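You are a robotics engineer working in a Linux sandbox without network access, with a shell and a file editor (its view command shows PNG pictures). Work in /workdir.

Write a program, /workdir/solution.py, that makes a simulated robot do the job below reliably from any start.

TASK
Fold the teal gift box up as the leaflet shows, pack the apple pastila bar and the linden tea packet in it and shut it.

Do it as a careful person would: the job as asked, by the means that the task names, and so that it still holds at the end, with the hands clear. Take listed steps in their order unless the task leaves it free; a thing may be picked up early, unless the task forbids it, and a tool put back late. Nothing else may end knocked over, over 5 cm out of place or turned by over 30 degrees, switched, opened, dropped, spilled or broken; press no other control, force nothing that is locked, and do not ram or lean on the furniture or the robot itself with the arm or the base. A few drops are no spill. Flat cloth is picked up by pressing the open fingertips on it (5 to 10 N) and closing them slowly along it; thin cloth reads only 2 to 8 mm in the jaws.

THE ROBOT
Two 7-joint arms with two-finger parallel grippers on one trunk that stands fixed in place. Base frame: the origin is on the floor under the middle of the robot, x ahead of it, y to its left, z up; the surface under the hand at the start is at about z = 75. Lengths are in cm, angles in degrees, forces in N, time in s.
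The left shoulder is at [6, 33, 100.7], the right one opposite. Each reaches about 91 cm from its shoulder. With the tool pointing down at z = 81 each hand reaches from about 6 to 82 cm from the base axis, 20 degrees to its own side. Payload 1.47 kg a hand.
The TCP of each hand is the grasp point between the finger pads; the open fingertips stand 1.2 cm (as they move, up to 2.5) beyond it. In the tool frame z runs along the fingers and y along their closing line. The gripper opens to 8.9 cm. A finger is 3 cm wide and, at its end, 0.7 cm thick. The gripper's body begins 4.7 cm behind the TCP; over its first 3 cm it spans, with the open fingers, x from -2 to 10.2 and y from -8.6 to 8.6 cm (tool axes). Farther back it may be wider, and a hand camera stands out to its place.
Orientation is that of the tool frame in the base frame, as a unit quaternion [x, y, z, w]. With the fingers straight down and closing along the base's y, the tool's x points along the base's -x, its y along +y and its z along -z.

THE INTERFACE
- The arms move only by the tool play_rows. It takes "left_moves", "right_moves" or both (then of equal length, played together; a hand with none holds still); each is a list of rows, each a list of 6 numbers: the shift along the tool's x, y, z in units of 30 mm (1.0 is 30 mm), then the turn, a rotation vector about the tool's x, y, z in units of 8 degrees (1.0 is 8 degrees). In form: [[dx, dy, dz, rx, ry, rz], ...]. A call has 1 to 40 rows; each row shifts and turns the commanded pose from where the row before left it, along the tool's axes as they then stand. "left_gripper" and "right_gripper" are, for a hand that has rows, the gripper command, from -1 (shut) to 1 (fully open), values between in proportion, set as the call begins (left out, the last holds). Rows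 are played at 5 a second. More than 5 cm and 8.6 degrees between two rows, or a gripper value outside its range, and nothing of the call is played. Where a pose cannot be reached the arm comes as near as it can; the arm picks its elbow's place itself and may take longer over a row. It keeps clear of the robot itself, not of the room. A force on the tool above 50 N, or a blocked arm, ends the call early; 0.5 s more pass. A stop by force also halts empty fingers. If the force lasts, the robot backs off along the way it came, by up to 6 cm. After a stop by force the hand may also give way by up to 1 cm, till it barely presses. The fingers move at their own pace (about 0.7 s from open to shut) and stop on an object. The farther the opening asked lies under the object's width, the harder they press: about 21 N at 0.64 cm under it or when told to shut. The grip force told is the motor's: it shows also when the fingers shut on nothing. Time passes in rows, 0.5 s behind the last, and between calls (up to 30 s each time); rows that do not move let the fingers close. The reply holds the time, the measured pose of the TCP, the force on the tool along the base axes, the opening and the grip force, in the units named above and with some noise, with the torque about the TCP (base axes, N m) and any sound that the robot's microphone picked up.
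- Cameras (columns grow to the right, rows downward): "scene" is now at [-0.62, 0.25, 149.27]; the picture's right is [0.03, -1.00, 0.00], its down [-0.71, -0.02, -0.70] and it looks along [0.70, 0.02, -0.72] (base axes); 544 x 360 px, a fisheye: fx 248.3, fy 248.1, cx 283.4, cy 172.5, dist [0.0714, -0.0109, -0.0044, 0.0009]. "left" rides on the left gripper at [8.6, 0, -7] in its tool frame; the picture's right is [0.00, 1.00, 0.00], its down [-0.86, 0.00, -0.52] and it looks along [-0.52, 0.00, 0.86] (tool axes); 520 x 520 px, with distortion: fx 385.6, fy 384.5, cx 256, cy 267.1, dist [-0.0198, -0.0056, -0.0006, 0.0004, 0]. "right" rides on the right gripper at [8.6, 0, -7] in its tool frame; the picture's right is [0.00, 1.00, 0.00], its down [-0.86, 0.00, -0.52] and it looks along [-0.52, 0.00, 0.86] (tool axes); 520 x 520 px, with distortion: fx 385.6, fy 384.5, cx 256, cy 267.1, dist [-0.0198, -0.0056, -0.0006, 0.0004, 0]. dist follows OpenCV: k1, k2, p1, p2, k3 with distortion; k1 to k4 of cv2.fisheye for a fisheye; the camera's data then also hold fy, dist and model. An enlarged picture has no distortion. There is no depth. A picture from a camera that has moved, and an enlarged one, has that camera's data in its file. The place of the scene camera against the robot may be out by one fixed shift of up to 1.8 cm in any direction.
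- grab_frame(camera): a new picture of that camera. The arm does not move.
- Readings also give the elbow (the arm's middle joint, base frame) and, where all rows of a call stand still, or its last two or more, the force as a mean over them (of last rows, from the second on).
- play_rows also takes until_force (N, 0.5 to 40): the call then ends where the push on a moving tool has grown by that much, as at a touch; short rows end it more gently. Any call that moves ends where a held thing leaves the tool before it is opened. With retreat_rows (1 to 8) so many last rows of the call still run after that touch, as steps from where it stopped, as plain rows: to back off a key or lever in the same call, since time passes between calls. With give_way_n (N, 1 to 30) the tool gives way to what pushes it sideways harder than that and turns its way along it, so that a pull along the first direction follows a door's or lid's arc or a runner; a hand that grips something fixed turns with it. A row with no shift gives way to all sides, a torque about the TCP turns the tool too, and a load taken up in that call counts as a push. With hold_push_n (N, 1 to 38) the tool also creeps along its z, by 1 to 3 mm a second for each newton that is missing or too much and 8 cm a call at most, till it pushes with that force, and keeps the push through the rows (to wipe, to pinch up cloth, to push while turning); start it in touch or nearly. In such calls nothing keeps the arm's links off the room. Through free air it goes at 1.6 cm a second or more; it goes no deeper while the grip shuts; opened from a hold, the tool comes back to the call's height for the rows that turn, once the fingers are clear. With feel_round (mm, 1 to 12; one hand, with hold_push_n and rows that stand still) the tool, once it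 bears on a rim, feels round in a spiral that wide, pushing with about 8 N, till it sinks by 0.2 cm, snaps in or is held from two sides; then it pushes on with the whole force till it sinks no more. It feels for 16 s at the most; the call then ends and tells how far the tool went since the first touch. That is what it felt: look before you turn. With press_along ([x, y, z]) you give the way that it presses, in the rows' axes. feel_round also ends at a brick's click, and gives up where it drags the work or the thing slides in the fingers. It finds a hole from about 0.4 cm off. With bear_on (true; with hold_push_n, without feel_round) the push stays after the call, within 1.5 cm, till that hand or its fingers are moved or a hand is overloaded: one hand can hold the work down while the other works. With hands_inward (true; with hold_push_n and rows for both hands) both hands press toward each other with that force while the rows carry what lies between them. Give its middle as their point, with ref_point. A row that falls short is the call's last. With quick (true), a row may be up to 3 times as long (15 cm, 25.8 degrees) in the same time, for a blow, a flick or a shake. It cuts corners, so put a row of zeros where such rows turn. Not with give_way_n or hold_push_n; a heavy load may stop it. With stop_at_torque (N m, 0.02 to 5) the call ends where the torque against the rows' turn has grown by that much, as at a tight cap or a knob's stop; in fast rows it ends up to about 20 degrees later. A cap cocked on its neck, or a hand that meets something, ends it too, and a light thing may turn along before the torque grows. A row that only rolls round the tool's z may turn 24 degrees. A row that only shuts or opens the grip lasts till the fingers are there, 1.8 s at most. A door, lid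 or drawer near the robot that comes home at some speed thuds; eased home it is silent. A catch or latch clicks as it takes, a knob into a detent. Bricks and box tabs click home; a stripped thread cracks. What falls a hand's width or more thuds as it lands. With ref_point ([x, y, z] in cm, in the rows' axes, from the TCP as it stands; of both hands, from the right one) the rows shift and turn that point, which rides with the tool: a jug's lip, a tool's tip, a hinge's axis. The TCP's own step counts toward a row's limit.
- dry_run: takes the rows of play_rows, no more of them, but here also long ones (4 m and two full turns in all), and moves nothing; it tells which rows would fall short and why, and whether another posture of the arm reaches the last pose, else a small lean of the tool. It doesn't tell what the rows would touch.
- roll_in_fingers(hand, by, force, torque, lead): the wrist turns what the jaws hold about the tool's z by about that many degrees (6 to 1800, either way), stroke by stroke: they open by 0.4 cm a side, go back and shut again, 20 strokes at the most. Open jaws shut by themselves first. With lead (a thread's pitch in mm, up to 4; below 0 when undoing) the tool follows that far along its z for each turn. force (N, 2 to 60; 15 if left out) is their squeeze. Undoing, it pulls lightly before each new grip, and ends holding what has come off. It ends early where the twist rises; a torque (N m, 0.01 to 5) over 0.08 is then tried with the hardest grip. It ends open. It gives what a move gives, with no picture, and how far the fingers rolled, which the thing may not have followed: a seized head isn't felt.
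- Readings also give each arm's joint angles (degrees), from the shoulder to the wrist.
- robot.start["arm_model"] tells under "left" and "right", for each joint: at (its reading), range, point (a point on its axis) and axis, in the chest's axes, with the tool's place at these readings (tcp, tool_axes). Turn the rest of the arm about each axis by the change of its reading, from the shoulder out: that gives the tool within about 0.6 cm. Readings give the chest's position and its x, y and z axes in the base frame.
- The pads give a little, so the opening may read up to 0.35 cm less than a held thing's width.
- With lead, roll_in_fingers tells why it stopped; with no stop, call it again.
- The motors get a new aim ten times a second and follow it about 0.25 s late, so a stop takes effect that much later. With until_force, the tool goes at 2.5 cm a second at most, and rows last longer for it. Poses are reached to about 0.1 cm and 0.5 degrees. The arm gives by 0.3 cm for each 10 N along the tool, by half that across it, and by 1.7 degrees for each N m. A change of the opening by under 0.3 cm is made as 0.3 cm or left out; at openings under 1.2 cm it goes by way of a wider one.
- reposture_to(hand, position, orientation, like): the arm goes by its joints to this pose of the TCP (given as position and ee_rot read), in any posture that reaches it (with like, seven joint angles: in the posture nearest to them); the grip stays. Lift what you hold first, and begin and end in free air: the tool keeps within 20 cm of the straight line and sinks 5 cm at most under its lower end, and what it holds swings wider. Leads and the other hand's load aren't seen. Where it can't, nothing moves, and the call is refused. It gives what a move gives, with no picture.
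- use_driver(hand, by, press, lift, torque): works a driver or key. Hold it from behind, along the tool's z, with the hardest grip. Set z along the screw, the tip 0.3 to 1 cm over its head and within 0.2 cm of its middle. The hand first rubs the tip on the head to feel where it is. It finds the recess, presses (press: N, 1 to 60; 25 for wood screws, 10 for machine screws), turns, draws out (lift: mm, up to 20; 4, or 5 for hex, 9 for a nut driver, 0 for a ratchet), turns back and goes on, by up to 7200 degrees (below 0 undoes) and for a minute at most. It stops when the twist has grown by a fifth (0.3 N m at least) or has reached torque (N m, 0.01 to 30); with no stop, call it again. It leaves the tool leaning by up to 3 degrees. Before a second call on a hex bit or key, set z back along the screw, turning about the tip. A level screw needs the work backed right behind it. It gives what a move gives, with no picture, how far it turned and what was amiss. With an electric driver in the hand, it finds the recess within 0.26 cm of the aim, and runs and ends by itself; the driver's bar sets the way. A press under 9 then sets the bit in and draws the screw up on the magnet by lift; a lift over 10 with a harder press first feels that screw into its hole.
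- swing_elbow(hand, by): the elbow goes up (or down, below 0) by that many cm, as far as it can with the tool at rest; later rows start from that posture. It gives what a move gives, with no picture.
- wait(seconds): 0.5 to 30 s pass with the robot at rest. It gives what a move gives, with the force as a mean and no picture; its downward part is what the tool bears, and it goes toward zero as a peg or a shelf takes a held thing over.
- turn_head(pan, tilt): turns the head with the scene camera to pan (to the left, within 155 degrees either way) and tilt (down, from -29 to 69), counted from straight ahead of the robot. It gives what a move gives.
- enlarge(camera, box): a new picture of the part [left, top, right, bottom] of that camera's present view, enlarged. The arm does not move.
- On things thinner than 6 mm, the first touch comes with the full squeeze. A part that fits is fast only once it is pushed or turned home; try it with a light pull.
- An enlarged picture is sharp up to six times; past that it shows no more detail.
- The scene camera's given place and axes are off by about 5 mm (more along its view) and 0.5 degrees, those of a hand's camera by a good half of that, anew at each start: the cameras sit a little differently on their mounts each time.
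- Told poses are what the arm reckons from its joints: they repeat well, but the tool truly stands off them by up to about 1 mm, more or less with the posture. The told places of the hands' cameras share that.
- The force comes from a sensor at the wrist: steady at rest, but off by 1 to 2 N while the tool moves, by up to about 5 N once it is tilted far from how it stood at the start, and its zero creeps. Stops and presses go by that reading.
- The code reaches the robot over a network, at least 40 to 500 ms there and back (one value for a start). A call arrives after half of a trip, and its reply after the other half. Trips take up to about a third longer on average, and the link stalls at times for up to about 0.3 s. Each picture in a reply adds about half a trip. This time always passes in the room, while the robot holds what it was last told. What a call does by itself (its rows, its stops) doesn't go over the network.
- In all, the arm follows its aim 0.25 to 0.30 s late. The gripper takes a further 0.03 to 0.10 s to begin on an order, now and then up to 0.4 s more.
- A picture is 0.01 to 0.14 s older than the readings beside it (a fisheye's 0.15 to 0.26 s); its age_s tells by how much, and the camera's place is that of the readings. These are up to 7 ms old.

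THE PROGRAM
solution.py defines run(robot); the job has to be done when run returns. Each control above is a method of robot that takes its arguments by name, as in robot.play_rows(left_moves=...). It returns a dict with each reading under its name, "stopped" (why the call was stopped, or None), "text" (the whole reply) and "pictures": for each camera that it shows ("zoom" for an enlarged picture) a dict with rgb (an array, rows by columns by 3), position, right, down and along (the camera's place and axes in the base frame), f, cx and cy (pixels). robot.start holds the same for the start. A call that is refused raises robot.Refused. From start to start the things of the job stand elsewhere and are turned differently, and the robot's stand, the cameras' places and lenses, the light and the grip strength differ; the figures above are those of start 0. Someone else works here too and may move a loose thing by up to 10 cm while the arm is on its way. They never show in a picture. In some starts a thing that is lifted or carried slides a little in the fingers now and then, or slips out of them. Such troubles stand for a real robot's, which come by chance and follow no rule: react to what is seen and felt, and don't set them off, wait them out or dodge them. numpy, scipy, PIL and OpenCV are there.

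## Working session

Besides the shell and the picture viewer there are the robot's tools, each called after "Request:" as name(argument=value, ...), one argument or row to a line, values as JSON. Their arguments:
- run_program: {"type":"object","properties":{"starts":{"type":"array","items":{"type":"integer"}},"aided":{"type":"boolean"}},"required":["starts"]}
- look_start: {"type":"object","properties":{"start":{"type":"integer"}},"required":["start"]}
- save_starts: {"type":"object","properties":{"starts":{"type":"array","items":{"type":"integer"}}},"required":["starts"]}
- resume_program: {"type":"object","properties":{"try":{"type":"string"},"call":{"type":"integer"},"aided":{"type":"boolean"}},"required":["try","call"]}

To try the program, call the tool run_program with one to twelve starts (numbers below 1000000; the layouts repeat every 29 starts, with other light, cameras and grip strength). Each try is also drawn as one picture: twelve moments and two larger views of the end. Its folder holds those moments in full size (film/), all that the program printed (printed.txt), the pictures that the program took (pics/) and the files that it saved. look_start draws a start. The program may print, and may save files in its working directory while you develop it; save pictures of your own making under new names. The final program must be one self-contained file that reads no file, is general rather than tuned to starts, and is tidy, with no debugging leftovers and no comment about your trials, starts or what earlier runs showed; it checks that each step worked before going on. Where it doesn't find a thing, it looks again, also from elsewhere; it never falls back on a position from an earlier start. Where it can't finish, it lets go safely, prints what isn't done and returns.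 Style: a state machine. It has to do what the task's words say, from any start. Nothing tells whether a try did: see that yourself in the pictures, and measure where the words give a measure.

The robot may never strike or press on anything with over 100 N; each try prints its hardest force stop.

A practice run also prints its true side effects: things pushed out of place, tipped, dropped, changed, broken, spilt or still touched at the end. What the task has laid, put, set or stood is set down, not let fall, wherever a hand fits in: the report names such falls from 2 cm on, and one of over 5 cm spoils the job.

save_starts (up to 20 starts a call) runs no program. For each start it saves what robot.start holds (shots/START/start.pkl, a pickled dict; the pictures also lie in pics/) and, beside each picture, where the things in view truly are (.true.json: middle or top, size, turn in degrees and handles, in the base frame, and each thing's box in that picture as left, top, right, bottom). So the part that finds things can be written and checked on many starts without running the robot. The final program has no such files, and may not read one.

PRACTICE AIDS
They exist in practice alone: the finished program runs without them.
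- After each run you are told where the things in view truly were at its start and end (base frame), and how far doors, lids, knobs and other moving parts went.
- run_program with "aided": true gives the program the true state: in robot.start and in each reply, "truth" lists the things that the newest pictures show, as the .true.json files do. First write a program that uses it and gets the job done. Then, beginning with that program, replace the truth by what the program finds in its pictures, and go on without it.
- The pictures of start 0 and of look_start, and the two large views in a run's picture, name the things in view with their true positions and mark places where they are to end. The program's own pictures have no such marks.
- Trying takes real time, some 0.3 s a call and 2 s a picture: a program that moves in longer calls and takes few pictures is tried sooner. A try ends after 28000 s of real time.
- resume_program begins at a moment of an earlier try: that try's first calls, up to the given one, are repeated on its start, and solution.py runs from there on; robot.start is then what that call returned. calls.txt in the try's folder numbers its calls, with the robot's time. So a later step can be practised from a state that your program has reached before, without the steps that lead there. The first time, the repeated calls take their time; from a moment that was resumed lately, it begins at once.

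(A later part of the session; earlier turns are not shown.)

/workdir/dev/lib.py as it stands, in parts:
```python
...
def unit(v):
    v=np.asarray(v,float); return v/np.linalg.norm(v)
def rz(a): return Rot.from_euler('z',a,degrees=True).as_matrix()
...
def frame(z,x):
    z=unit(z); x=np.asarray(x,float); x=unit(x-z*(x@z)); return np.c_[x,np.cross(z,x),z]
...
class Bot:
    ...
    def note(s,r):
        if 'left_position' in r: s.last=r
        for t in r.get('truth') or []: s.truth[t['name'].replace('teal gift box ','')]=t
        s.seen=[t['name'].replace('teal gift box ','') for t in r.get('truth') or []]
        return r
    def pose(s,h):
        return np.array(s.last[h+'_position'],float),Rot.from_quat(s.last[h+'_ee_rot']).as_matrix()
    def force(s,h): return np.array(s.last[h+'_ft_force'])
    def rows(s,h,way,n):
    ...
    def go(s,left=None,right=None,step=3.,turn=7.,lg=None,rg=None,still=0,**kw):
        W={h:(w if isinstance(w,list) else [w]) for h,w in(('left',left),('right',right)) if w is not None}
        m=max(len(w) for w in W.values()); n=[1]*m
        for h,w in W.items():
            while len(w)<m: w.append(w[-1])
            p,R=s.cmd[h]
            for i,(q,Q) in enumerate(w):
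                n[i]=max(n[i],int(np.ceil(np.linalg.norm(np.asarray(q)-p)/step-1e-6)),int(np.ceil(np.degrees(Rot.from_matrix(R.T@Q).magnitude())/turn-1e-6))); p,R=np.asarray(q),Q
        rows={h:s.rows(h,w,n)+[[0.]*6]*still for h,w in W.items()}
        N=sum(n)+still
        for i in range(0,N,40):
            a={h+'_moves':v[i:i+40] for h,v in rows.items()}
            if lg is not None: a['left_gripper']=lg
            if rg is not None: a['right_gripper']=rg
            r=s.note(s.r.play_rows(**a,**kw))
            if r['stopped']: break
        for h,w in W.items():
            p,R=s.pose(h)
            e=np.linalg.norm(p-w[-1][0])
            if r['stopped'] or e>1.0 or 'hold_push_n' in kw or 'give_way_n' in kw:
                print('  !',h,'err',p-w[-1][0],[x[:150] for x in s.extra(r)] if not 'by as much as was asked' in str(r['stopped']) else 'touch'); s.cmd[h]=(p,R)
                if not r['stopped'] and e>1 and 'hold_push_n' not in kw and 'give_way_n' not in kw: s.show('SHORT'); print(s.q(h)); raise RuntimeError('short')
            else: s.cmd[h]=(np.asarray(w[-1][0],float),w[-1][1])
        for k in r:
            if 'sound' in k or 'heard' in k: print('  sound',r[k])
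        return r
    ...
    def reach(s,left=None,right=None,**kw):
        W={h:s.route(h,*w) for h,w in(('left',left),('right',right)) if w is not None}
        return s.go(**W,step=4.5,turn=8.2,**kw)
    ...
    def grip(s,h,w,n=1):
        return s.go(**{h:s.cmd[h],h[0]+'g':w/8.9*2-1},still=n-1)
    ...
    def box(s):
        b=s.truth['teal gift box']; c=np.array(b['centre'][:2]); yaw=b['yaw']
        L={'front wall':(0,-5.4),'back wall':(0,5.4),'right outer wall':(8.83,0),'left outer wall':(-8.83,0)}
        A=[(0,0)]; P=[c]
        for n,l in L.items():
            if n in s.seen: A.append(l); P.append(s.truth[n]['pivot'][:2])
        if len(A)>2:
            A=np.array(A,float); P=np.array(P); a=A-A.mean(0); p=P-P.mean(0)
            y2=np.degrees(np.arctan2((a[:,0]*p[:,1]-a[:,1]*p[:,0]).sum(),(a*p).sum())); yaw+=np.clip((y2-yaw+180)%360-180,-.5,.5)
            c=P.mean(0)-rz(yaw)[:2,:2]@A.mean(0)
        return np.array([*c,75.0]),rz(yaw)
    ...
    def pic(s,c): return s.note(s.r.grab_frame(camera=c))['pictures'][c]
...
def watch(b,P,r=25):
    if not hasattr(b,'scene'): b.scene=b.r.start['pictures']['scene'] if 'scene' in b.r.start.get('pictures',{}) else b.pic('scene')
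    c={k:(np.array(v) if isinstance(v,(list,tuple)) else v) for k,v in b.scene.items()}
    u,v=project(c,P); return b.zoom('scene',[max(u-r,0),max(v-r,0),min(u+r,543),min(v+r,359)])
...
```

```bash
cd /workdir
cat > dev/geo.py <<'E'
import numpy as np,cv2
from scipy.spatial import ConvexHull
from scipy.spatial.transform import Rotation as Rot
Z=np.array([0,0,1.])
def _panels():
    P={'floor':(None,None,None,[(-8.83,-5.4),(8.83,-5.4),(8.83,5.4),(-8.83,5.4)]),
     'front':('floor',(0,-5.4),(0,-1),[(-8.5,-5.4),(-8.5,-11.65),(8.5,-11.65),(8.5,-5.4)]),
     'back':('floor',(0,5.4),(0,1),[(-8.5,5.4),(8.5,5.4),(8.5,11.71),(-8.5,11.71)]),
     'lid':('back',(0,11.71),(0,1),[(-7.7,11.71),(7.7,11.71),(7.7,22.15),(-7.7,22.15)]),
     'tuck':('lid',(0,22.15),(0,1),[(-7.25,22.15),(7.25,22.15),(7.25,25.8),(6.7,27.2),(5.3,27.8),(-5.3,27.8),(-6.7,27.2),(-7.25,25.8)])}
    for s,n in((1,'R'),(-1,'L')):
        m=lambda q:[(s*x,y) for x,y in q]
        for t,w in((-1,'front'),(1,'back')):
            P[n+w]=(w,(s*8.5,0),(s,0),m([(8.5,t*5.7),(13.45,t*5.7),(13.45,t*10.2),(12.2,t*11.45),(8.5,t*11.45)]))
        P[n+'outer']=('floor',(s*8.83,0),(s,0),m([(8.83,-5.55),(15.13,-5.55),(15.13,5.55),(8.83,5.55)]))
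        P[n+'top']=(n+'outer',(s*15.13,0),(s,0),m([(15.13,-5.3),(15.81,-5.3),(15.81,5.3),(15.13,5.3)]))
        P[n+'inner']=(n+'top',(s*15.81,0),(s,0),m([(15.81,-5.15),(21.85,-4.85),(21.85,4.85),(15.81,5.15)]))
        P[n+'wing']=('lid',(s*7.7,0),(s,0),m([(7.7,11.8),(13.1,16.3),(13.1,19.5),(7.7,21.4)]))
    return P
PANELS=_panels()
def frames(A):
    F={'floor':(np.eye(3),np.zeros(3))}
    for n,(par,h,d,_) in PANELS.items():
        if par is None: continue
        h=np.array([*h,.15]); Q=Rot.from_rotvec(np.cross([*d,0],Z)*np.radians(A.get(n,0))).as_matrix(); R,t=F[par]
        F[n]=(R@Q,t+R@(h-Q@h))
    return F
def polys(A):
    F=frames(A); return {n:np.c_[np.array(p[3]),np.full(len(p[3]),.15)]@F[n][0].T+F[n][1] for n,p in PANELS.items()}
_S={}
def _samp(n):
    if n not in _S:
        q=np.array(PANELS[n][3],float); o=[a+(b-a)*t for a,b in zip(q,np.roll(q,-1,0)) for t in np.linspace(0,1,int(np.linalg.norm(b-a)/.3)+2)]
        g=[(x,y) for x in np.arange(q[:,0].min(),q[:,0].max(),.4) for y in np.arange(q[:,1].min(),q[:,1].max(),.4) if cv2.pointPolygonTest(q.astype(np.float32),(x,y),False)>0]
        o=np.array(o+g); _S[n]=np.c_[o,np.full(len(o),.15)]
    return _S[n]
def cloud(A,names=None):
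    F=frames(A); return {n:_samp(n)@F[n][0].T+F[n][1] for n in (names or PANELS)}
def tip(w): return 1.2-4.204+np.sqrt(5.5**2-(3.5465-(8.89-w)/2)**2)
_H={}
def hand(w):
    w=round(w,1)
    if w in _H: return _H[w]
    t=tip(w); parts={}
    pr=lambda yz,x0,x1:np.array([(x,y,z) for y,z in yz for x in(x0,x1)])
    circ=lambda c,r:[(c[0]+r*np.cos(a),c[1]+r*np.sin(a)) for a in np.arange(8)*np.pi/4]
    for s,n in((1,'+'),(-1,'-')):
        parts['f'+n]=pr([(s*(w/2+u),t-v) for u,v in[(0,0),(.48,0),(1.25,.7),(3.4,5.6),(3.4,6.6),(2.4,7),(.3,5),(0,4)]],-1.5,1.5)
        parts['k'+n]=pr(circ((s*(w/2+2.6),t-6.1),.9)+circ((s*3.5,-9.1),1.2)+circ((s*(w/2+1.1),t-4.6),.7)+circ((s*2,-7.6),.8),-1.5,1.5)
    parts['body']=np.r_[pr([(-3.5,-6.5),(3.5,-6.5)],-2,2),pr([(-5.2,-9),(5.2,-9),(-4.5,-15),(4.5,-15)],-3.75,3.75)]
    parts['cam']=np.r_[pr([(-2.1,-4.7),(2.1,-4.7),(-2.1,-9.5),(2.1,-9.5)],6.8,10.2)]
    parts['stalk']=np.r_[pr([(-1,-8),(1,-8)],7,9.5),pr([(-1,-17),(1,-17),(-1,-14),(1,-14)],3,4.5)]
    parts['wrist']=np.array([(x,y,z) for x,y in circ((0,0),4.8) for z in(-15,-32)])
    out={}
    for n,v in parts.items():
        h=ConvexHull(v); E=np.unique(h.equations.round(4),axis=0)
        pts=np.concatenate([v[a]+(v[b]-v[a])*np.linspace(0,1,int(np.linalg.norm(v[b]-v[a])/.7)+2)[:,None] for s in h.simplices for a,b in((s[0],s[1]),(s[1],s[2]),(s[0],s[2]))])
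        out[n]=(v,E,np.unique(pts.round(1),axis=0))
    _H[w]=out; return out
def dist(pose,w,pts):
    p,R=pose; l=(pts-p)@R; return min(((l@E[:,:3].T+E[:,3]).max(1).min(),n) for n,(v,E,_) in hand(w).items())
def hpts(pose,w): return np.concatenate([x[2] for x in hand(w).values()])@pose[1].T+pose[0]
def clear(pose,w,A,skip=()):
    return sorted((round(d-.15,1),n,k) for n,c in cloud(A).items() if n not in skip for d,k in[dist(pose,w,c)])
def hh(a,wa,b,wb): return min(dist(a,wa,hpts(b,wb)),dist(b,wb,hpts(a,wa)))
def draw(states,views=((0,2),(1,2),(0,1)),res=7,file='pics/m.png',lim={0:(-28,28),1:(-25,31),2:(-2,32)}):
    rows=[]
    for A,hands in states:
        ims=[]
        for i,j in views:
            im=np.full((int(56*res) if (0,1) in views else int(34*res),int(56*res),3),255,np.uint8)
            px=lambda q:np.c_[(q[:,i]-lim[i][0])*res,im.shape[0]-(q[:,j]-lim[j][0])*res].astype(np.int32)
            if j==2: cv2.polylines(im,[px(np.array([[-30,-30,0],[35,35,0.]]))],0,(200,150,100))
            for q in polys(A).values(): cv2.polylines(im,[px(q)],1,(110,130,0),1,cv2.LINE_AA)
            for k,((p,R),w) in enumerate(hands):
                for v,_,_ in hand(w).values(): cv2.polylines(im,[cv2.convexHull(px(v@R.T+p))],1,((0,0,220),(200,0,0))[k%2],1,cv2.LINE_AA)
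            ims.append(im)
        rows.append(np.hstack(ims))
    per=max(1,3//len(views)*1) if len(views)>1 else 4
    while len(rows)%per: rows.append(rows[0]*0+255)
    cv2.imwrite(file,np.vstack([np.hstack(rows[i:i+per]) for i in range(0,len(rows),per)]))
E
cat > /tmp/t1.py <<'E'
import sys; sys.path.insert(0,'/workdir/dev')
from lib import *; import geo; from geo import clear,hh,draw,cloud,dist
from scipy.optimize import differential_evolution
T=[0,0,2.42]
def tool(lx,ly,roll): return frame([-np.tan(np.radians(lx)),-np.tan(np.radians(ly)),-1],rz(roll)@[1,0,0])
S=[dict(back=90,lid=-12,front=a) for a in (80,100,120,140,158)]
C=np.concatenate([v for A in S for n,v in cloud(A,['front','Lfront','Rfront']).items()]+[v for v in cloud(S[0],['back','lid','tuck','Lwing','Rwing','Lback','Rback']).values()])[::3]
def cost(v):
    p=at([v[0],v[1],.3],tool(*v[2:5]),T); wk=at([v[5],-1.2,2.3],tool(10,-40,0),T)
    return -min(dist(p,0,C)[0]-.15,(dist(p,0,geo.hpts(wk,0)[::3])[0]-1))+.01*abs(v[5]-v[0])
r=differential_evolution(cost,[(-7.5,2),(0,4.5),(-60,10),(-30,30),(-180,180),(-2,7)],popsize=12,maxiter=40,seed=1)
print(r.x,r.fun); v=r.x
p=at([v[0],v[1],.3],tool(*v[2:5]),T); wk=at([v[5],-1.2,2.3],tool(10,-40,0),T)
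print([clear(p,0,A,['floor'])[:2] for A in S],hh(p,0,wk,0))
draw([(S[-1],[(p,0),(wk,0)])])
E
python3 /tmp/t1.py
```

```text
[ -7.11   2.89 -59.62   0.1   90.02  -1.77] -0.7941241985819197
[[(np.float64(-0.7), 'Louter', 'f-'), (np.float64(0.4), 'Ltop', 'k-')], [(np.float64(-0.7), 'Louter', 'f-'), (np.float64(0.4), 'Ltop', 'k-')], [(np.float64(-0.7), 'Louter', 'f-'), (np.float64(0.4), 'Ltop', 'k-')], [(np.float64(-0.7), 'Louter', 'f-'), (np.float64(0.4), 'Ltop', 'k-')], [(np.float64(-0.7), 'Louter', 'f-'), (np.float64(0.4), 'Ltop', 'k-')]] (np.float64(3.283997373349428), 'f+')
```

View /workdir/pics/m.png

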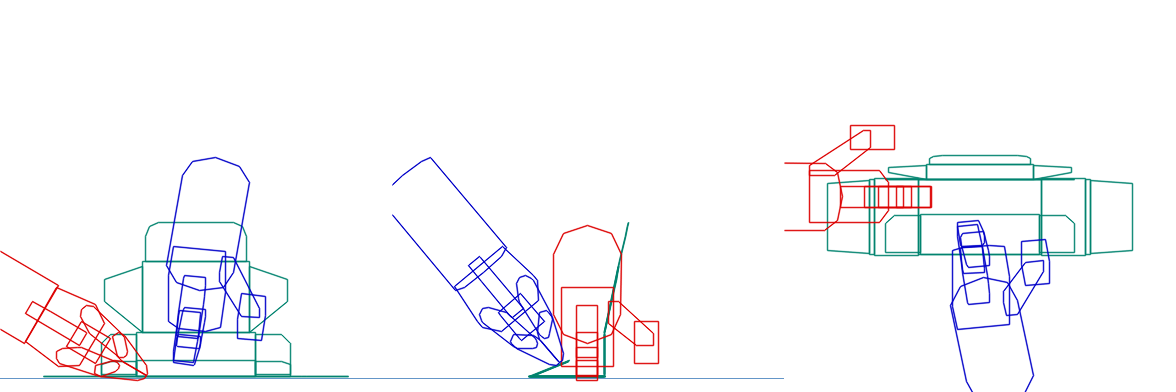

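```bash
cd /workdir; cat > dev/prim.py <<'E'
from lib import *
import geo
TIP=np.array([0,0,2.42]); BALL=np.array([0,0,1.42]); UP=np.array([0,0,1.])
def v3(v): return np.array([*v,0.][:3],float) if len(v)==2 else np.asarray(v,float)
def tool(lean,cam):
    """lean: (x,y) degrees toward which the hand's body lies"""
    return frame([-np.tan(np.radians(lean[0])),-np.tan(np.radians(lean[1])),-1],v3(cam))
def plane_tool(d,lean,cam):
    t=np.radians(lean); return frame(-np.sin(t)*v3(d)-np.cos(t)*UP,v3(cam))
def lowest(R,w): return min((v@R[2]).min() for n,(v,_,_) in geo.hand(w).items() if n[0]=='f')
SH={'front wall':'F','back wall':'B','lid':'lid','tuck flap':'T'}
for s_ in('left','right'):
    for n_,k_ in(('front ear','fe'),('back ear','be'),('outer wall','o'),('wall top','t'),('inner wall','i'),('lid wing','w')): SH[s_+' '+n_]=s_[0].upper()+k_
class Job(Bot):
    def locate(s,P=None):
        if P is None: s.pic('scene')
        else: s.watch(s.W(P),30)
        s.c,s.B=s.box()
    def W(s,p): return s.c+s.B@np.asarray(p,float)
    def P(s,p,R,local=TIP): return at(s.W(p),s.B@R,local)
    def Fb(s,h): return s.B.T@np.array(s.last.get(h+'_mean force',s.last[h+'_ft_force']))
    def log(s,tag,h=None,only=None):
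        c,B=s.box(); d=s.B.T@(c-s.c); a=np.degrees(np.arctan2(s.B[:,1]@B[:,0],s.B[:,0]@B[:,0]))
        o=f"{tag}:"+(str(s.Fb(h).round(1)).replace(' ','',0) if h else '')+' '+' '.join(f"{SH[n]}{t['now']:.0f}" for n,t in s.truth.items() if n in SH and n in s.seen and abs(t['now'])>1.5 and (only is None or SH[n] in only))
        if np.abs(d).max()>.25 or abs(a)>1.2: o+=f" d{d[0]:.1f},{d[1]:.1f},{a:.0f}"
        if s.truth['teal gift box']['tilt']>1: o+=f" tilt{s.truth['teal gift box']['tilt']}"
        print(' '.join(o.split()),end=' | ')
    def mv(s,h,way,w=None,**kw):
        if w is not None: kw[h[0]+'g']=w/8.9*2-1
        return s.go(**{h:way},**kw)
    def push(s,h,way,f,along,**kw):
        R=s.cmd[h][1]; W=way if isinstance(way,list) else [way]
        r=s.go(**{h:way},hold_push_n=f,press_along=[float(v) for v in R.T@s.B@unit(along)],**kw); return r
    def over(s,p,R,w,z):
        q=np.array([p[0],p[1],0.]); P=s.P(q,R,[0,0,tip(w)]); P[0][2]=s.c[2]+z-lowest(R,w); return P
    def hold(s,h,p,R,f=25,w=0,up=6):
        P=s.over(p,R,w,.8); s.reach(**{h:(P[0]+UP*up,P[1]),h[0]+'g':w/8.9*2-1}); s.mv(h,P,step=2)
        s.push(h,P,f,-UP,still=6,bear_on=True)
    def lift(s,h,d,edge,r,cam,ang,f,follow=1.,w=3.5):
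        d=v3(d); edge=v3(edge); R=plane_tool(d,7,cam); side=np.sign(R[:,1]@d); pad=[0,side*w/2,tip(w)]
        s.reach(**{h:s.P(edge+d*1.2+UP*4,R,pad),h[0]+'g':w/8.9*2-1}); s.mv(h,s.P(edge+d*1.2+UP*.4,R,pad),step=2,still=1)
        s.push(h,s.cmd[h],2,-UP,still=4); z0=(s.pose(h)[0]+s.pose(h)[1]@pad)[2]-s.c[2]; s.log(f'z0={z0:.2f}',h)
        s.push(h,s.cmd[h],f,-d,still=8); p=s.B.T@(s.cmd[h][0]+s.cmd[h][1]@pad-s.c); s.log(f'e={(p-edge)@d:.2f}',h)
        way=[s.P(p-d*r*(1-np.cos(t))+UP*r*np.sin(t),plane_tool(d,7-np.degrees(t)*follow,cam),pad) for t in np.radians(np.linspace(0,ang,7)[1:])]
        s.push(h,way,f,-d,step=2); s.log('lift',h)
        s.mv(h,(s.cmd[h][0]+s.B@d*1.5,s.cmd[h][1]),step=1); s.log('off',h)
        return pad,z0
    def scoop(s,h,d,edge,r,cam,pad,z0,ang,depth=2,w=3.5,lean=40):
        d=v3(d); edge=v3(edge); R=plane_tool(d,lean,cam); z=z0+.48*np.sin(np.radians(lean))+.06
        s.mv(h,[s.P(edge+d*1.5+UP*2,R,pad),s.P(edge+d*1.5+UP*(z+.05),R,pad)],step=1.5,still=1); s.log('low',h)
        s.mv(h,s.P(edge-d*depth+UP*(z+.05),R,pad),step=.6); s.log('in',h)
        H=edge-d*r; rr=r-depth
        s.mv(h,[s.P(H+rr*(d*np.cos(t)+UP*np.sin(t)),R,pad) for t in np.linspace(np.arcsin(.7/rr),np.radians(ang),8)],step=1); s.log('scoop',h)
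    def ball(s,H,d,r,a,R):
        t=np.radians(a); d=v3(d); return s.P(v3(H)+UP*.15+r*(d*np.cos(t)+UP*np.sin(t))+1.3*(d*np.sin(t)-UP*np.cos(t)),R,BALL)
    def arc(s,h,H,d,r,a0,a1,R,**kw):
        return s.mv(h,[s.ball(H,d,r,a,R) for a in np.linspace(a0,a1,int(abs(a1-a0)/8)+2)],step=kw.pop('step',1.5),**kw)
E
sed -i "s/            if r\['stopped'\] or e>1.0 or 'hold_push_n' in kw or 'give_way_n' in kw:/            if not r['stopped'] and 'hold_push_n' in kw: s.cmd[h]=(p,R)\n            elif r['stopped'] or e>1.0 or 'give_way_n' in kw:/" dev/lib.py
cat > solution.py <<'E'
import sys,os
sys.path.insert(0,'/workdir/dev')
from prim import *
def run(robot):
    b=Job(robot); b.locate()
    K,F=('left','right') if b.B[1,1]>0 else ('right','left'); far=np.sign(b.B[0,0]); cam=(far,0)
    b.hold(F,(0,-2.5),plane_tool((0,-1),48,cam)); b.watch(b.W([0,15,0]),40); b.log('hold',F)
    pad,z0=b.lift(K,(0,1),(0,27.8),22.4,cam,22,3,follow=1.3)
    b.scoop(K,(0,1),(0,27.8),22.4,cam,pad,z0,60,depth=2.5,lean=35)
    R=plane_tool((0,1),40,cam)
    b.mv(K,[b.ball((0,5.4),(0,1),r,a,R) for r,a in((20,45),(20,30),(20,20),(27,20))],step=2); b.log('rel',F)
    b.grip(K,0); b.mv(K,[b.ball((0,5.4),(0,1),r,a,R) for r,a in((19.5,20),)],step=2)
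    b.arc(K,(0,5.4),(0,1),19.5,20,110,R,step=3); b.log('110',K)
    b.mv(K,b.ball((0,5.4),(0,1),4.5,110,R),step=2); b.log('down',K)
    for a0,a1 in((110,135),(135,148),(148,157)): b.arc(K,(0,5.4),(0,1),4.5,a0,a1,R,still=2); b.log(a1,K)
    b.watch(b.W([0,0,5]),40)
    b.arc(K,(0,5.4),(0,1),4.5,157,70,R); b.log('back',F)
E
```

```text
(no output)
```

Request:
run_program(
  starts=[17],
  aided=true,
)

```text
start 17: the program ran to its end; ended at 57 s after 24 calls; force stops 0; side effects: gift is still touched; picture: runs/027_start17/film.png
truly, at the start (base frame, cm): teal gift box middle [52.0, -4.1, 75.1], turned 12.0 degrees; apple pastila bar middle [50.9, 31.6, 75.9], turned -148.0 degrees; teal gift box inside top [52.0, -3.7, 75.3], turned 12.0 degrees; linden tea packet middle [53.2, -26.8, 75.9], turned 124.0 degrees; teal gift box left front ear middle [43.1, -14.5, 75.1], turned to -0.0 degrees (shut 90.0, open 0.0); teal gift box lid middle [48.6, 12.5, 75.1], turned to -0.0 degrees (shut 90.0, open 0.0); teal gift box left lid wing middle [38.8, 10.5, 75.1], turned to 0.0 degrees (shut 90.0, open 0.0); teal gift box tuck flap middle [47.0, 20.4, 75.1], turned to -0.0 degrees (shut 90.0, open 0.0); teal gift box left wall top middle [36.9, -7.2, 75.1], turned to 0.0 degrees (shut 90.0, open 0.0); teal gift box left outer wall middle [40.3, -6.5, 75.1], turned to -0.0 degrees (shut 90.0, open 0.0); teal gift box left inner wall middle [33.5, -7.9, 75.1], turned to 0.0 degrees (shut 90.0, open 0.0); teal gift box back wall middle [50.3, 4.3, 75.1], turned to -0.0 degrees (shut 90.0, open 0.0); teal gift box front wall middle [53.7, -12.4, 75.1], turned to 0.0 degrees (shut 90.0, open 0.0); teal gift box left back ear middle [39.7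, 2.0, 75.1], turned to 0.0 degrees (shut 90.0, open 0.0); teal gift box right lid wing middle [58.5, 14.5, 75.1], turned to 0.0 degrees (shut 90.0, open 0.0); teal gift box right back ear middle [61.0, 6.3, 75.1], turned to 0.0 degrees (shut 90.0, open 0.0)
truly, at the end (base frame, cm): teal gift box middle [52.2, -4.1, 75.1], turned 12.0 degrees; apple pastila bar middle [50.9, 31.6, 75.9], turned -148.0 degrees; teal gift box inside top [52.1, -3.7, 75.3], turned 12.0 degrees; teal gift box front wall middle [53.9, -12.4, 75.2], turned to 0.0 degrees (shut 90.0, open 0.0); teal gift box back wall middle [50.4, 4.3, 75.1], turned to -0.0 degrees (shut 90.0, open 0.0); teal gift box lid middle [48.7, 12.5, 75.2], turned to 0.0 degrees (shut 90.0, open 0.0); teal gift box right front ear middle [64.5, -10.1, 75.2], turned to 0.0 degrees (shut 90.0, open 0.0); teal gift box left back ear middle [39.8, 2.0, 75.2], turned to 0.0 degrees (shut 90.0, open 0.0); teal gift box left front ear middle [43.2, -14.5, 75.2], turned to 0.0 degrees (shut 90.0, open 0.0); teal gift box right back ear middle [61.1, 6.4, 75.2], turned to 0.0 degrees (shut 90.0, open 0.0); teal gift box right outer wall middle [63.9, -1.6, 75.1], turned to 0.0 degrees (shut 90.0, open 0.0); teal gift box left outer wall middle [40.4, -6.5, 75.1], turned to 0.0 degrees (shut 90.0, open 0.0); teal gift box left lid wing middle [38.9, 10.5, 75.2], turned to 0.0 degrees (shut 90.0, open 0.0); teal gift box right lid wing middle [58.6, 14.6, 75.2], turned to 0.0 degrees (shut 90.0, open 0.0); teal gift box right wall top middle [67.3, -0.9, 75.2], turned to -0.0 degrees (shut 90.0, open 0.0); teal gift box left wall top middle [37.0, -7.2, 75.2], turned to -0.0 degrees (shut 90.0, open 0.0)
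truly, parts that move: teal gift box left front ear turns from 90 (shut) to 0 (open) degrees: -0 at the start, -0 to -0 on the way, 0 at the end; teal gift box lid turns from 90 (shut) to 0 (open) degrees: -0 at the start, -0 to -0 on the way, 0 at the end; teal gift box left lid wing turns from 90 (shut) to 0 (open) degrees: 0 at the start, 0 to 0 on the way, 0 at the end; teal gift box tuck flap turns from 90 (shut) to 0 (open) degrees: -0 at the start, -0 to -0 on the way, -0 at the end; teal gift box left wall top turns from 90 (shut) to 0 (open) degrees: 0 at the start, 0 to 0 on the way, -0 at the end; teal gift box left outer wall turns from 90 (shut) to 0 (open) degrees: -0 at the start, -0 to -0 on the way, 0 at the end; teal gift box left inner wall turns from 90 (shut) to 0 (open) degrees: 0 at the start, 0 to 0 on the way, -0 at the end; teal gift box back wall turns from 90 (shut) to 0 (open) degrees: -0 at the start, -0 to -0 on the way, -0 at the end
hold:[-7.4 -1.4 19.3] | z0=0.10:[ 0.2 -0.4 0.4] | e=0.64:[-0. 1. 2.8] | lift:[ 0.1 -0.1 0. ] | off:[-0.1 -0.2 0.4] | low:[ 0.2 -0.2 0.1] | in:[-0.1 2. 3.6] | scoop:[ 0.1 -0.3 -0.2] | rel:[-7.6 -1.4 25. ] | 110:[ 0.4 -0.2 0.2] | down:[ 0.3 -0.5 0. ] | 135:[ 0.3 -0.2 0. ] | 148:[ 0.3 -0. 0.1] | 157:[ 0.2 -0.1 0.2] | back:[-6.4 -0.9 24.5] |
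```

```bash
cd /workdir; head -9 runs/027_start17/calls.txt; cat > solution.py <<'E'
import sys,os
sys.path.insert(0,'/workdir/dev')
from prim import *
def run(robot):
    b=Job(robot); b.locate()
    K,F=('left','right') if b.B[1,1]>0 else ('right','left'); far=np.sign(b.B[0,0]); cam=(far,0)
    b.watch(b.W([0,15,0]),40); b.log('hold',F)
    h=K; d=v3((0,1)); edge=v3((0,27.8)); w=3.5; r=22.4
    R=plane_tool(d,7,cam); side=np.sign(R[:,1]@d); pad=[0,side*w/2,tip(w)]
    loc=lambda:b.B.T@(b.pose(h)[0]+b.pose(h)[1]@pad-b.c)
    def st(t): b.log(f'{t}{(loc()-edge)[1:].round(2)}',h); print(b.Fb(F).round(0))
    b.reach(**{h:b.P(edge+d*.8+UP*4,R,pad),h[0]+'g':w/8.9*2-1}); b.mv(h,b.P(edge+d*.8+UP*.5,R,pad),step=2,still=2); st('pre')
    b.mv(h,b.P(edge+d*.8-UP*.3,R,pad),step=.1,until_force=1.5); st('touch')
    b.mv(h,b.cmd[h],still=2); st('still')
    p,R0=b.cmd[h]; b.mv(h,(p-b.B@d*1.3,R0),step=.1,until_force=3); st('edge')
    b.push(h,b.cmd[h],4,-d,still=5); st('push'); p=loc()
    for a0,a1 in((0,4),(4,10),(10,16),(16,22)):
        way=[b.P(p-d*r*(1-np.cos(t))+UP*r*np.sin(t),plane_tool(d,7-np.degrees(t)*1.3,cam),pad) for t in np.radians(np.linspace(a0,a1,5)[1:])]
        b.push(h,way,4,-d,step=2); st(a1)
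    b.mv(h,(b.cmd[h][0]+b.B@d*1.5,b.cmd[h][1]),step=1); st('off')
E
```

```text
1 0.1 s grab_frame
2 6.5 s play_rows
3 7.8 s play_rows
4 9.8 s play_rows
5 9.9 s enlarge
6 16.8 s play_rows
7 18.2 s play_rows
8 19.8 s play_rows
9 22.3 s play_rows
```

Request:
resume_program(
  try="runs/027_start17",
  call=4,
  aided=true,
)

```text
start 17: the program ran to its end; ended at 33 s after 14 calls; force stops 0; side effects: gift is still touched; picture: runs/028_start17/film.png
truly, at the start (base frame, cm): teal gift box middle [52.0, -4.1, 75.1], turned 12.0 degrees; apple pastila bar middle [50.9, 31.6, 75.9], turned -148.0 degrees; teal gift box inside top [52.0, -3.7, 75.3], turned 12.0 degrees; linden tea packet middle [53.2, -26.8, 75.9], turned 124.0 degrees; teal gift box left front ear middle [43.1, -14.5, 75.1], turned to -0.0 degrees (shut 90.0, open 0.0); teal gift box lid middle [48.6, 12.5, 75.1], turned to -0.0 degrees (shut 90.0, open 0.0); teal gift box left lid wing middle [38.8, 10.5, 75.1], turned to 0.0 degrees (shut 90.0, open 0.0); teal gift box tuck flap middle [47.0, 20.4, 75.1], turned to -0.0 degrees (shut 90.0, open 0.0); teal gift box left wall top middle [36.9, -7.2, 75.1], turned to 0.0 degrees (shut 90.0, open 0.0); teal gift box left outer wall middle [40.3, -6.5, 75.1], turned to -0.0 degrees (shut 90.0, open 0.0); teal gift box left inner wall middle [33.5, -7.9, 75.1], turned to 0.0 degrees (shut 90.0, open 0.0); teal gift box back wall middle [50.3, 4.3, 75.1], turned to -0.0 degrees (shut 90.0, open 0.0); teal gift box front wall middle [53.7, -12.4, 75.1], turned to 0.0 degrees (shut 90.0, open 0.0); teal gift box left back ear middle [39.7, 2.0, 75.1], turned to 0.0 degrees (shut 90.0, open 0.0); teal gift box right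 lid wing middle [58.5, 14.5, 75.1], turned to 0.0 degrees (shut 90.0, open 0.0); teal gift box right back ear middle [61.0, 6.3, 75.1], turned to 0.0 degrees (shut 90.0, open 0.0)
truly, at the end (base frame, cm): teal gift box middle [52.1, -4.1, 75.1], turned 12.0 degrees; apple pastila bar middle [50.9, 31.6, 75.9], turned -148.0 degrees; teal gift box inside top [52.0, -3.7, 75.3], turned 12.0 degrees; teal gift box front wall middle [53.8, -12.4, 75.2], turned to 0.0 degrees (shut 90.0, open 0.0); teal gift box tuck flap middle [47.1, 20.4, 75.2], turned to 1.1 degrees (shut 90.0, open 0.0); teal gift box right front ear middle [64.5, -10.1, 75.2], turned to 0.0 degrees (shut 90.0, open 0.0); teal gift box left front ear middle [43.2, -14.5, 75.2], turned to 0.0 degrees (shut 90.0, open 0.0); teal gift box lid middle [48.7, 12.5, 75.2], turned to -0.2 degrees (shut 90.0, open 0.0); teal gift box right outer wall middle [63.9, -1.7, 75.2], turned to 0.0 degrees (shut 90.0, open 0.0); teal gift box left outer wall middle [40.4, -6.5, 75.2], turned to 0.0 degrees (shut 90.0, open 0.0); teal gift box back wall middle [50.4, 4.3, 75.2], turned to 0.1 degrees (shut 90.0, open 0.0); teal gift box left lid wing middle [38.9, 10.5, 75.2], turned to 0.2 degrees (shut 90.0, open 0.0); teal gift box right lid wing middle [58.5, 14.6, 75.2], turned to 0.0 degrees (shut 90.0, open 0.0); teal gift box right wall top middle [67.3, -0.9, 75.2], turned to -0.0 degrees (shut 90.0, open 0.0); teal gift box left wall top middle [37.0, -7.2, 75.2], turned to -0.0 degrees (shut 90.0, open 0.0); teal gift box right back ear middle [61.1, 6.4, 75.2], turned to 0.0 degrees (shut 90.0, open 0.0)
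truly, parts that move: teal gift box left front ear turns from 90 (shut) to 0 (open) degrees: -0 at the start, -0 to -0 on the way, 0 at the end; teal gift box lid turns from 90 (shut) to 0 (open) degrees: -0 at the start, -0.2 to 2.2 on the way, -0.2 at the end; teal gift box left lid wing turns from 90 (shut) to 0 (open) degrees: 0 at the start, 0 to 0.2 on the way, 0.2 at the end; teal gift box tuck flap turns from 90 (shut) to 0 (open) degrees: -0 at the start, -0 to 1.1 on the way, 1.1 at the end; teal gift box left wall top turns from 90 (shut) to 0 (open) degrees: 0 at the start, 0 to 0 on the way, -0 at the end; teal gift box left outer wall turns from 90 (shut) to 0 (open) degrees: -0 at the start, -0 to -0 on the way, 0 at the end; teal gift box left inner wall turns from 90 (shut) to 0 (open) degrees: 0 at the start, 0 to 0 on the way, -0 at the end; teal gift box back wall turns from 90 (shut) to 0 (open) degrees: -0 at the start, -0 to 1.9 on the way, 0.1 at the end
hold:[-7.4 -1.4 19.3] | pre[0.79 0.49]:[ 0.2 -0.3 0.1] | [-10.  -2.  26.]
  ! left err [-0.07 -0.03  0.39] touch
touch[0.78 0.08]:[ 0.1 -0.2 0.5] | [-9. -1. 26.]
still[0.77 0.08]:[-0.1 -0.2 1.1] | [-9. -1. 26.]
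  ! left err [-0.06  1.17  0.  ] touch
edge[0.64 0.08]:[ 0.1 -1.4 1.9] | [-9. -1. 26.]
push[0.04 0.09]:[0.1 1.1 3. ] | [-9. -1. 25.]
4[-0.02 1.49]:[0.3 3.3 0. ] B2 lid2 | [-9. -1. 25.]
10[-0.36 4.03]:[-0.1 -0.3 -0.1] | [-9. -1. 25.]
16[-1.61 6.26]:[ 0.4 -0.7 -0.1] | [-8. -1. 25.]
22[-2.39 8.46]:[ 0.1 -0.4 0.4] | [-8. -1. 25.]
off[-0.8 8.41]:[-0.1 -0.4 -0.2] | [-8. -1. 26.]
```

```bash
cd /workdir; sed -i "s/                print('  !',h,'err'/                if 'until_force' not in kw or not r['stopped']: print('  !',h,'err'/; s/else 'touch'); s.cmd\[h\]=(p,R)/else 'touch')\n                s.cmd[h]=(p,R)/" dev/lib.py; cat > solution.py <<'E'
import sys,os
sys.path.insert(0,'/workdir/dev')
from prim import *
def run(robot):
    b=Job(robot); b.locate()
    K,F=('left','right') if b.B[1,1]>0 else ('right','left'); far=np.sign(b.B[0,0]); cam=(far,0)
    b.watch(b.W([0,15,0]),40)
    h=K; d=v3((0,1)); edge=v3((0,27.8)); w=3.5; r=22.4
    R=plane_tool(d,4,cam); side=np.sign(R[:,1]@d); pad=[0,side*w/2,tip(w)]
    loc=lambda:b.B.T@(b.pose(h)[0]+b.pose(h)[1]@pad-b.c)
    def st(t): b.log(f'{t}{(loc()-edge)[1:].round(2)}',h)
    b.reach(**{h:b.P(edge+d*.5+UP*4,R,pad),h[0]+'g':w/8.9*2-1}); b.mv(h,b.P(edge+d*.5+UP*.5,R,pad),step=2,still=2)
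    b.mv(h,b.P(edge+d*.5-UP*.3,R,pad),step=.1,until_force=2); st('touch')
    p,R0=b.cmd[h]; b.mv(h,(p-b.B@d*.45,R0),step=.15,still=2); st('edge')
    for i in range(6):
        p,R0=b.cmd[h]; b.mv(h,(p-b.B@d*.1,R0),step=.1,still=2); st('')
        if b.Fb(h)[1]>5.5: break
    p=loc(); print()
    for a0,a1 in((0,2),(2,4),(4,7),(7,10),(10,13),(13,16),(16,19),(19,22)):
        t0,t1=np.radians([a0,a1]); p,R0=b.cmd[h]
        b.push(h,(p+b.B@(d*r*1.25*(np.cos(t1)-np.cos(t0))+UP*r*(np.sin(t1)-np.sin(t0))),R0),6,-d+UP*-np.sin(t1),step=.2); st(a1)
        if b.Fb(h)[1]<1: break
    b.mv(h,(b.cmd[h][0]+b.B@d*1.5,b.cmd[h][1]),step=1); st('off')
E
```

```text
(no output)
```

Request:
resume_program(
  try="runs/027_start17",
  call=4,
  aided=true,
)

```text
start 17: the program ran to its end; ended at 43 s after 20 calls; force stops 0; side effects: gift is still touched; picture: runs/029_start17/film.png
truly, at the start (base frame, cm): teal gift box middle [52.0, -4.1, 75.1], turned 12.0 degrees; apple pastila bar middle [50.9, 31.6, 75.9], turned -148.0 degrees; teal gift box inside top [52.0, -3.7, 75.3], turned 12.0 degrees; linden tea packet middle [53.2, -26.8, 75.9], turned 124.0 degrees; teal gift box left front ear middle [43.1, -14.5, 75.1], turned to -0.0 degrees (shut 90.0, open 0.0); teal gift box lid middle [48.6, 12.5, 75.1], turned to -0.0 degrees (shut 90.0, open 0.0); teal gift box left lid wing middle [38.8, 10.5, 75.1], turned to 0.0 degrees (shut 90.0, open 0.0); teal gift box tuck flap middle [47.0, 20.4, 75.1], turned to -0.0 degrees (shut 90.0, open 0.0); teal gift box left wall top middle [36.9, -7.2, 75.1], turned to 0.0 degrees (shut 90.0, open 0.0); teal gift box left outer wall middle [40.3, -6.5, 75.1], turned to -0.0 degrees (shut 90.0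, open 0.0); teal gift box left inner wall middle [33.5, -7.9, 75.1], turned to 0.0 degrees (shut 90.0, open 0.0); teal gift box back wall middle [50.3, 4.3, 75.1], turned to -0.0 degrees (shut 90.0, open 0.0); teal gift box front wall middle [53.7, -12.4, 75.1], turned to 0.0 degrees (shut 90.0, open 0.0); teal gift box left back ear middle [39.7, 2.0, 75.1], turned to 0.0 degrees (shut 90.0, open 0.0); teal gift box right lid wing middle [58.5, 14.5, 75.1], turned to 0.0 degrees (shut 90.0, open 0.0); teal gift box right back ear middle [61.0, 6.3, 75.1], turned to 0.0 degrees (shut 90.0, open 0.0)
truly, at the end (base frame, cm): teal gift box middle [52.2, -4.1, 75.1], turned 12.0 degrees; apple pastila bar middle [50.9, 31.6, 75.9], turned -148.0 degrees; teal gift box inside top [52.1, -3.7, 75.3], turned 12.0 degrees; teal gift box front wall middle [53.9, -12.4, 75.2], turned to 0.1 degrees (shut 90.0, open 0.0); teal gift box tuck flap middle [47.1, 20.4, 75.2], turned to -0.0 degrees (shut 90.0, open 0.0); teal gift box right front ear middle [64.5, -10.1, 75.2], turned to 0.0 degrees (shut 90.0, open 0.0); teal gift box left front ear middle [43.2, -14.5, 75.2], turned to 0.0 degrees (shut 90.0, open 0.0); teal gift box right outer wall middle [63.9, -1.7, 75.2], turned to 0.0 degrees (shut 90.0, open 0.0); teal gift box left outer wall middle [40.4, -6.5, 75.2], turned to 0.0 degrees (shut 90.0, open 0.0); teal gift box back wall middle [50.4, 4.3, 75.1], turned to -0.0 degrees (shut 90.0, open 0.0); teal gift box lid middle [48.7, 12.5, 75.2], turned to 0.4 degrees (shut 90.0, open 0.0); teal gift box right wall top middle [67.3, -1.0, 75.2], turned to -0.0 degrees (shut 90.0, open 0.0); teal gift box left wall top middle [37.0, -7.2, 75.2], turned to -0.0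 degrees (shut 90.0, open 0.0); teal gift box right back ear middle [61.1, 6.3, 75.1], turned to 0.0 degrees (shut 90.0, open 0.0); teal gift box left back ear middle [39.8, 1.9, 75.1], turned to 0.0 degrees (shut 90.0, open 0.0); teal gift box left lid wing middle [38.9, 10.5, 75.2], turned to -0.1 degrees (shut 90.0, open 0.0)
truly, parts that move: teal gift box left front ear turns from 90 (shut) to 0 (open) degrees: -0 at the start, -0 to -0 on the way, 0 at the end; teal gift box lid turns from 90 (shut) to 0 (open) degrees: -0 at the start, -0 to 13.9 on the way, 0.4 at the end; teal gift box left lid wing turns from 90 (shut) to 0 (open) degrees: 0 at the start, -0.1 to 0 on the way, -0.1 at the end; teal gift box tuck flap turns from 90 (shut) to 0 (open) degrees: -0 at the start, -0 to 6.6 on the way, -0 at the end; teal gift box left wall top turns from 90 (shut) to 0 (open) degrees: 0 at the start, 0 to 0 on the way, -0 at the end; teal gift box left outer wall turns from 90 (shut) to 0 (open) degrees: -0 at the start, -0 to -0 on the way, 0 at the end; teal gift box left inner wall turns from 90 (shut) to 0 (open) degrees: 0 at the start, 0 to 0 on the way, -0 at the end; teal gift box back wall turns from 90 (shut) to 0 (open) degrees: -0 at the start, -0 to 10.4 on the way, -0 at the end
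touch[0.55 0.07]:[ 0. -0.3 0.4] | edge[0.14 0.08]:[ 0. -0.1 0.1] | [0.07 0.06]:[-0.1 0.9 1.3] | [0.05 0.07]:[0. 2.4 0.4] | [0.03 0.07]:[0.5 4.1 0.5] | [0.01 0.05]:[0.8 5.6 0.8] | 
2[-0.03 0.72]:[ 0.8 5.4 -0.2] | 4[-0.07 1.52]:[ 0.4 5.2 -0.2] B2 lid2 | 7[-0.23 2.63]:[-0.7 6.9 0.5] B3 T2 lid5 | 10[-0.43 3.78]:[-0.7 6.7 0.7] B4 T3 lid6 | 13[-0.7 5.08]:[0.2 5.6 0.9] B6 T4 lid8 | 16[-1.01 6.16]:[0. 5.4 1.2] B7 T5 lid10 | 19[-1.43 7.32]:[0.9 5.6 1.3] B9 T6 lid12 | 22[-1.91 8.43]:[0.1 4.8 1.4] B10 T7 lid14 | off[-0.7 8.46]:[-0.1 -0.3 0.4] |
```

```bash
cd /workdir; python3 - <<'E'
s=open('dev/prim.py').read()
a=s.index("    def lift("); b=s.index("    def scoop(")
s=s[:a]+'''    def lift(s,h,d,edge,r,cam,height,f,tilt,w=3.5,parts=4):
        d=v3(d); edge=v3(edge); R=plane_tool(d,4,cam); side=np.sign(R[:,1]@d); pad=[0,side*w/2,tip(w)]
        loc=lambda:s.B.T@(s.pose(h)[0]+s.pose(h)[1]@pad-s.c)
        s.reach(**{h:s.P(edge+d*.7+UP*4,R,pad),h[0]+'g':w/8.9*2-1}); s.mv(h,s.P(edge+d*.7+UP*.5,R,pad),step=2,still=2)
        s.mv(h,s.P(edge+d*.7-UP*.3,R,pad),step=.1,until_force=2); z0=loc()[2]
        for i in range(12):
            p,R0=s.cmd[h]; have=s.Fb(h)@d if i else 0
            if have>f*.85: break
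            s.mv(h,(p-s.B@d*(.3 if have<1 else (f-have)*.05),R0),step=.15,still=2)
        s.log(f'z0={z0:.2f} e={(loc()-edge)@d:.2f}',h); edge=loc()*[1,1,0]
        zs=np.linspace(0,height,parts+1); g=lambda z:UP*z-d*(r-np.sqrt(r*r-z*z))
        for z0_,z1 in zip(zs,zs[1:]):
            p,R0=s.cmd[h]; t=np.radians(tilt*(z0_+z1)/2/height)
            s.push(h,[(p+s.B@(g(z)-g(z0_)),R0) for z in np.linspace(z0_,z1,4)[1:]],f,-d*np.cos(t)-UP*np.sin(t),step=min(.25,height/20)); s.log(f'{z1:.1f}',h)
        s.mv(h,(s.cmd[h][0]+s.B@d*(1.5+r-np.sqrt(r*r-height**2)),s.cmd[h][1]),step=1.5); s.log('off',h)
        return pad,z0,edge
'''+s[b:]
s=s.replace("z=z0+.48*np.sin(np.radians(lean))+.06","z=z0+.48*np.sin(np.radians(lean))")
open('dev/prim.py','w').write(s)
E
cat > solution.py <<'E'
import sys,os
sys.path.insert(0,'/workdir/dev')
from prim import *
def run(robot):
    b=Job(robot); b.locate()
    K,F=('left','right') if b.B[1,1]>0 else ('right','left'); far=np.sign(b.B[0,0]); cam=(far,0)
    b.watch(b.W([0,15,0]),40)
    pad,z0,edge=b.lift(K,(0,1),(0,27.8),19,cam,11.5,5.5,25); print()
    b.scoop(K,(0,1),edge,22.4,cam,pad,z0,60,depth=2.5,lean=35)
    R=plane_tool((0,1),40,cam)
    b.mv(K,[b.ball((0,5.4),(0,1),r,a,R) for r,a in((20,45),(20,30),(20,20),(27,20))],step=2); b.log('rel',F); print()
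    b.grip(K,0); b.mv(K,[b.ball((0,5.4),(0,1),r,a,R) for r,a in((19.5,20),)],step=2)
    b.arc(K,(0,5.4),(0,1),19.5,20,110,R,step=3); b.log('110',K)
    b.mv(K,b.ball((0,5.4),(0,1),4.5,110,R),step=2); b.log('down',K)
    for a0,a1 in((110,135),(135,148),(148,157)): b.arc(K,(0,5.4),(0,1),4.5,a0,a1,R,still=2); b.log(a1,K)
    b.watch(b.W([0,0,5]),40)
    b.arc(K,(0,5.4),(0,1),4.5,157,70,R); b.log('back',F)
E
```

```text
(no output)
```

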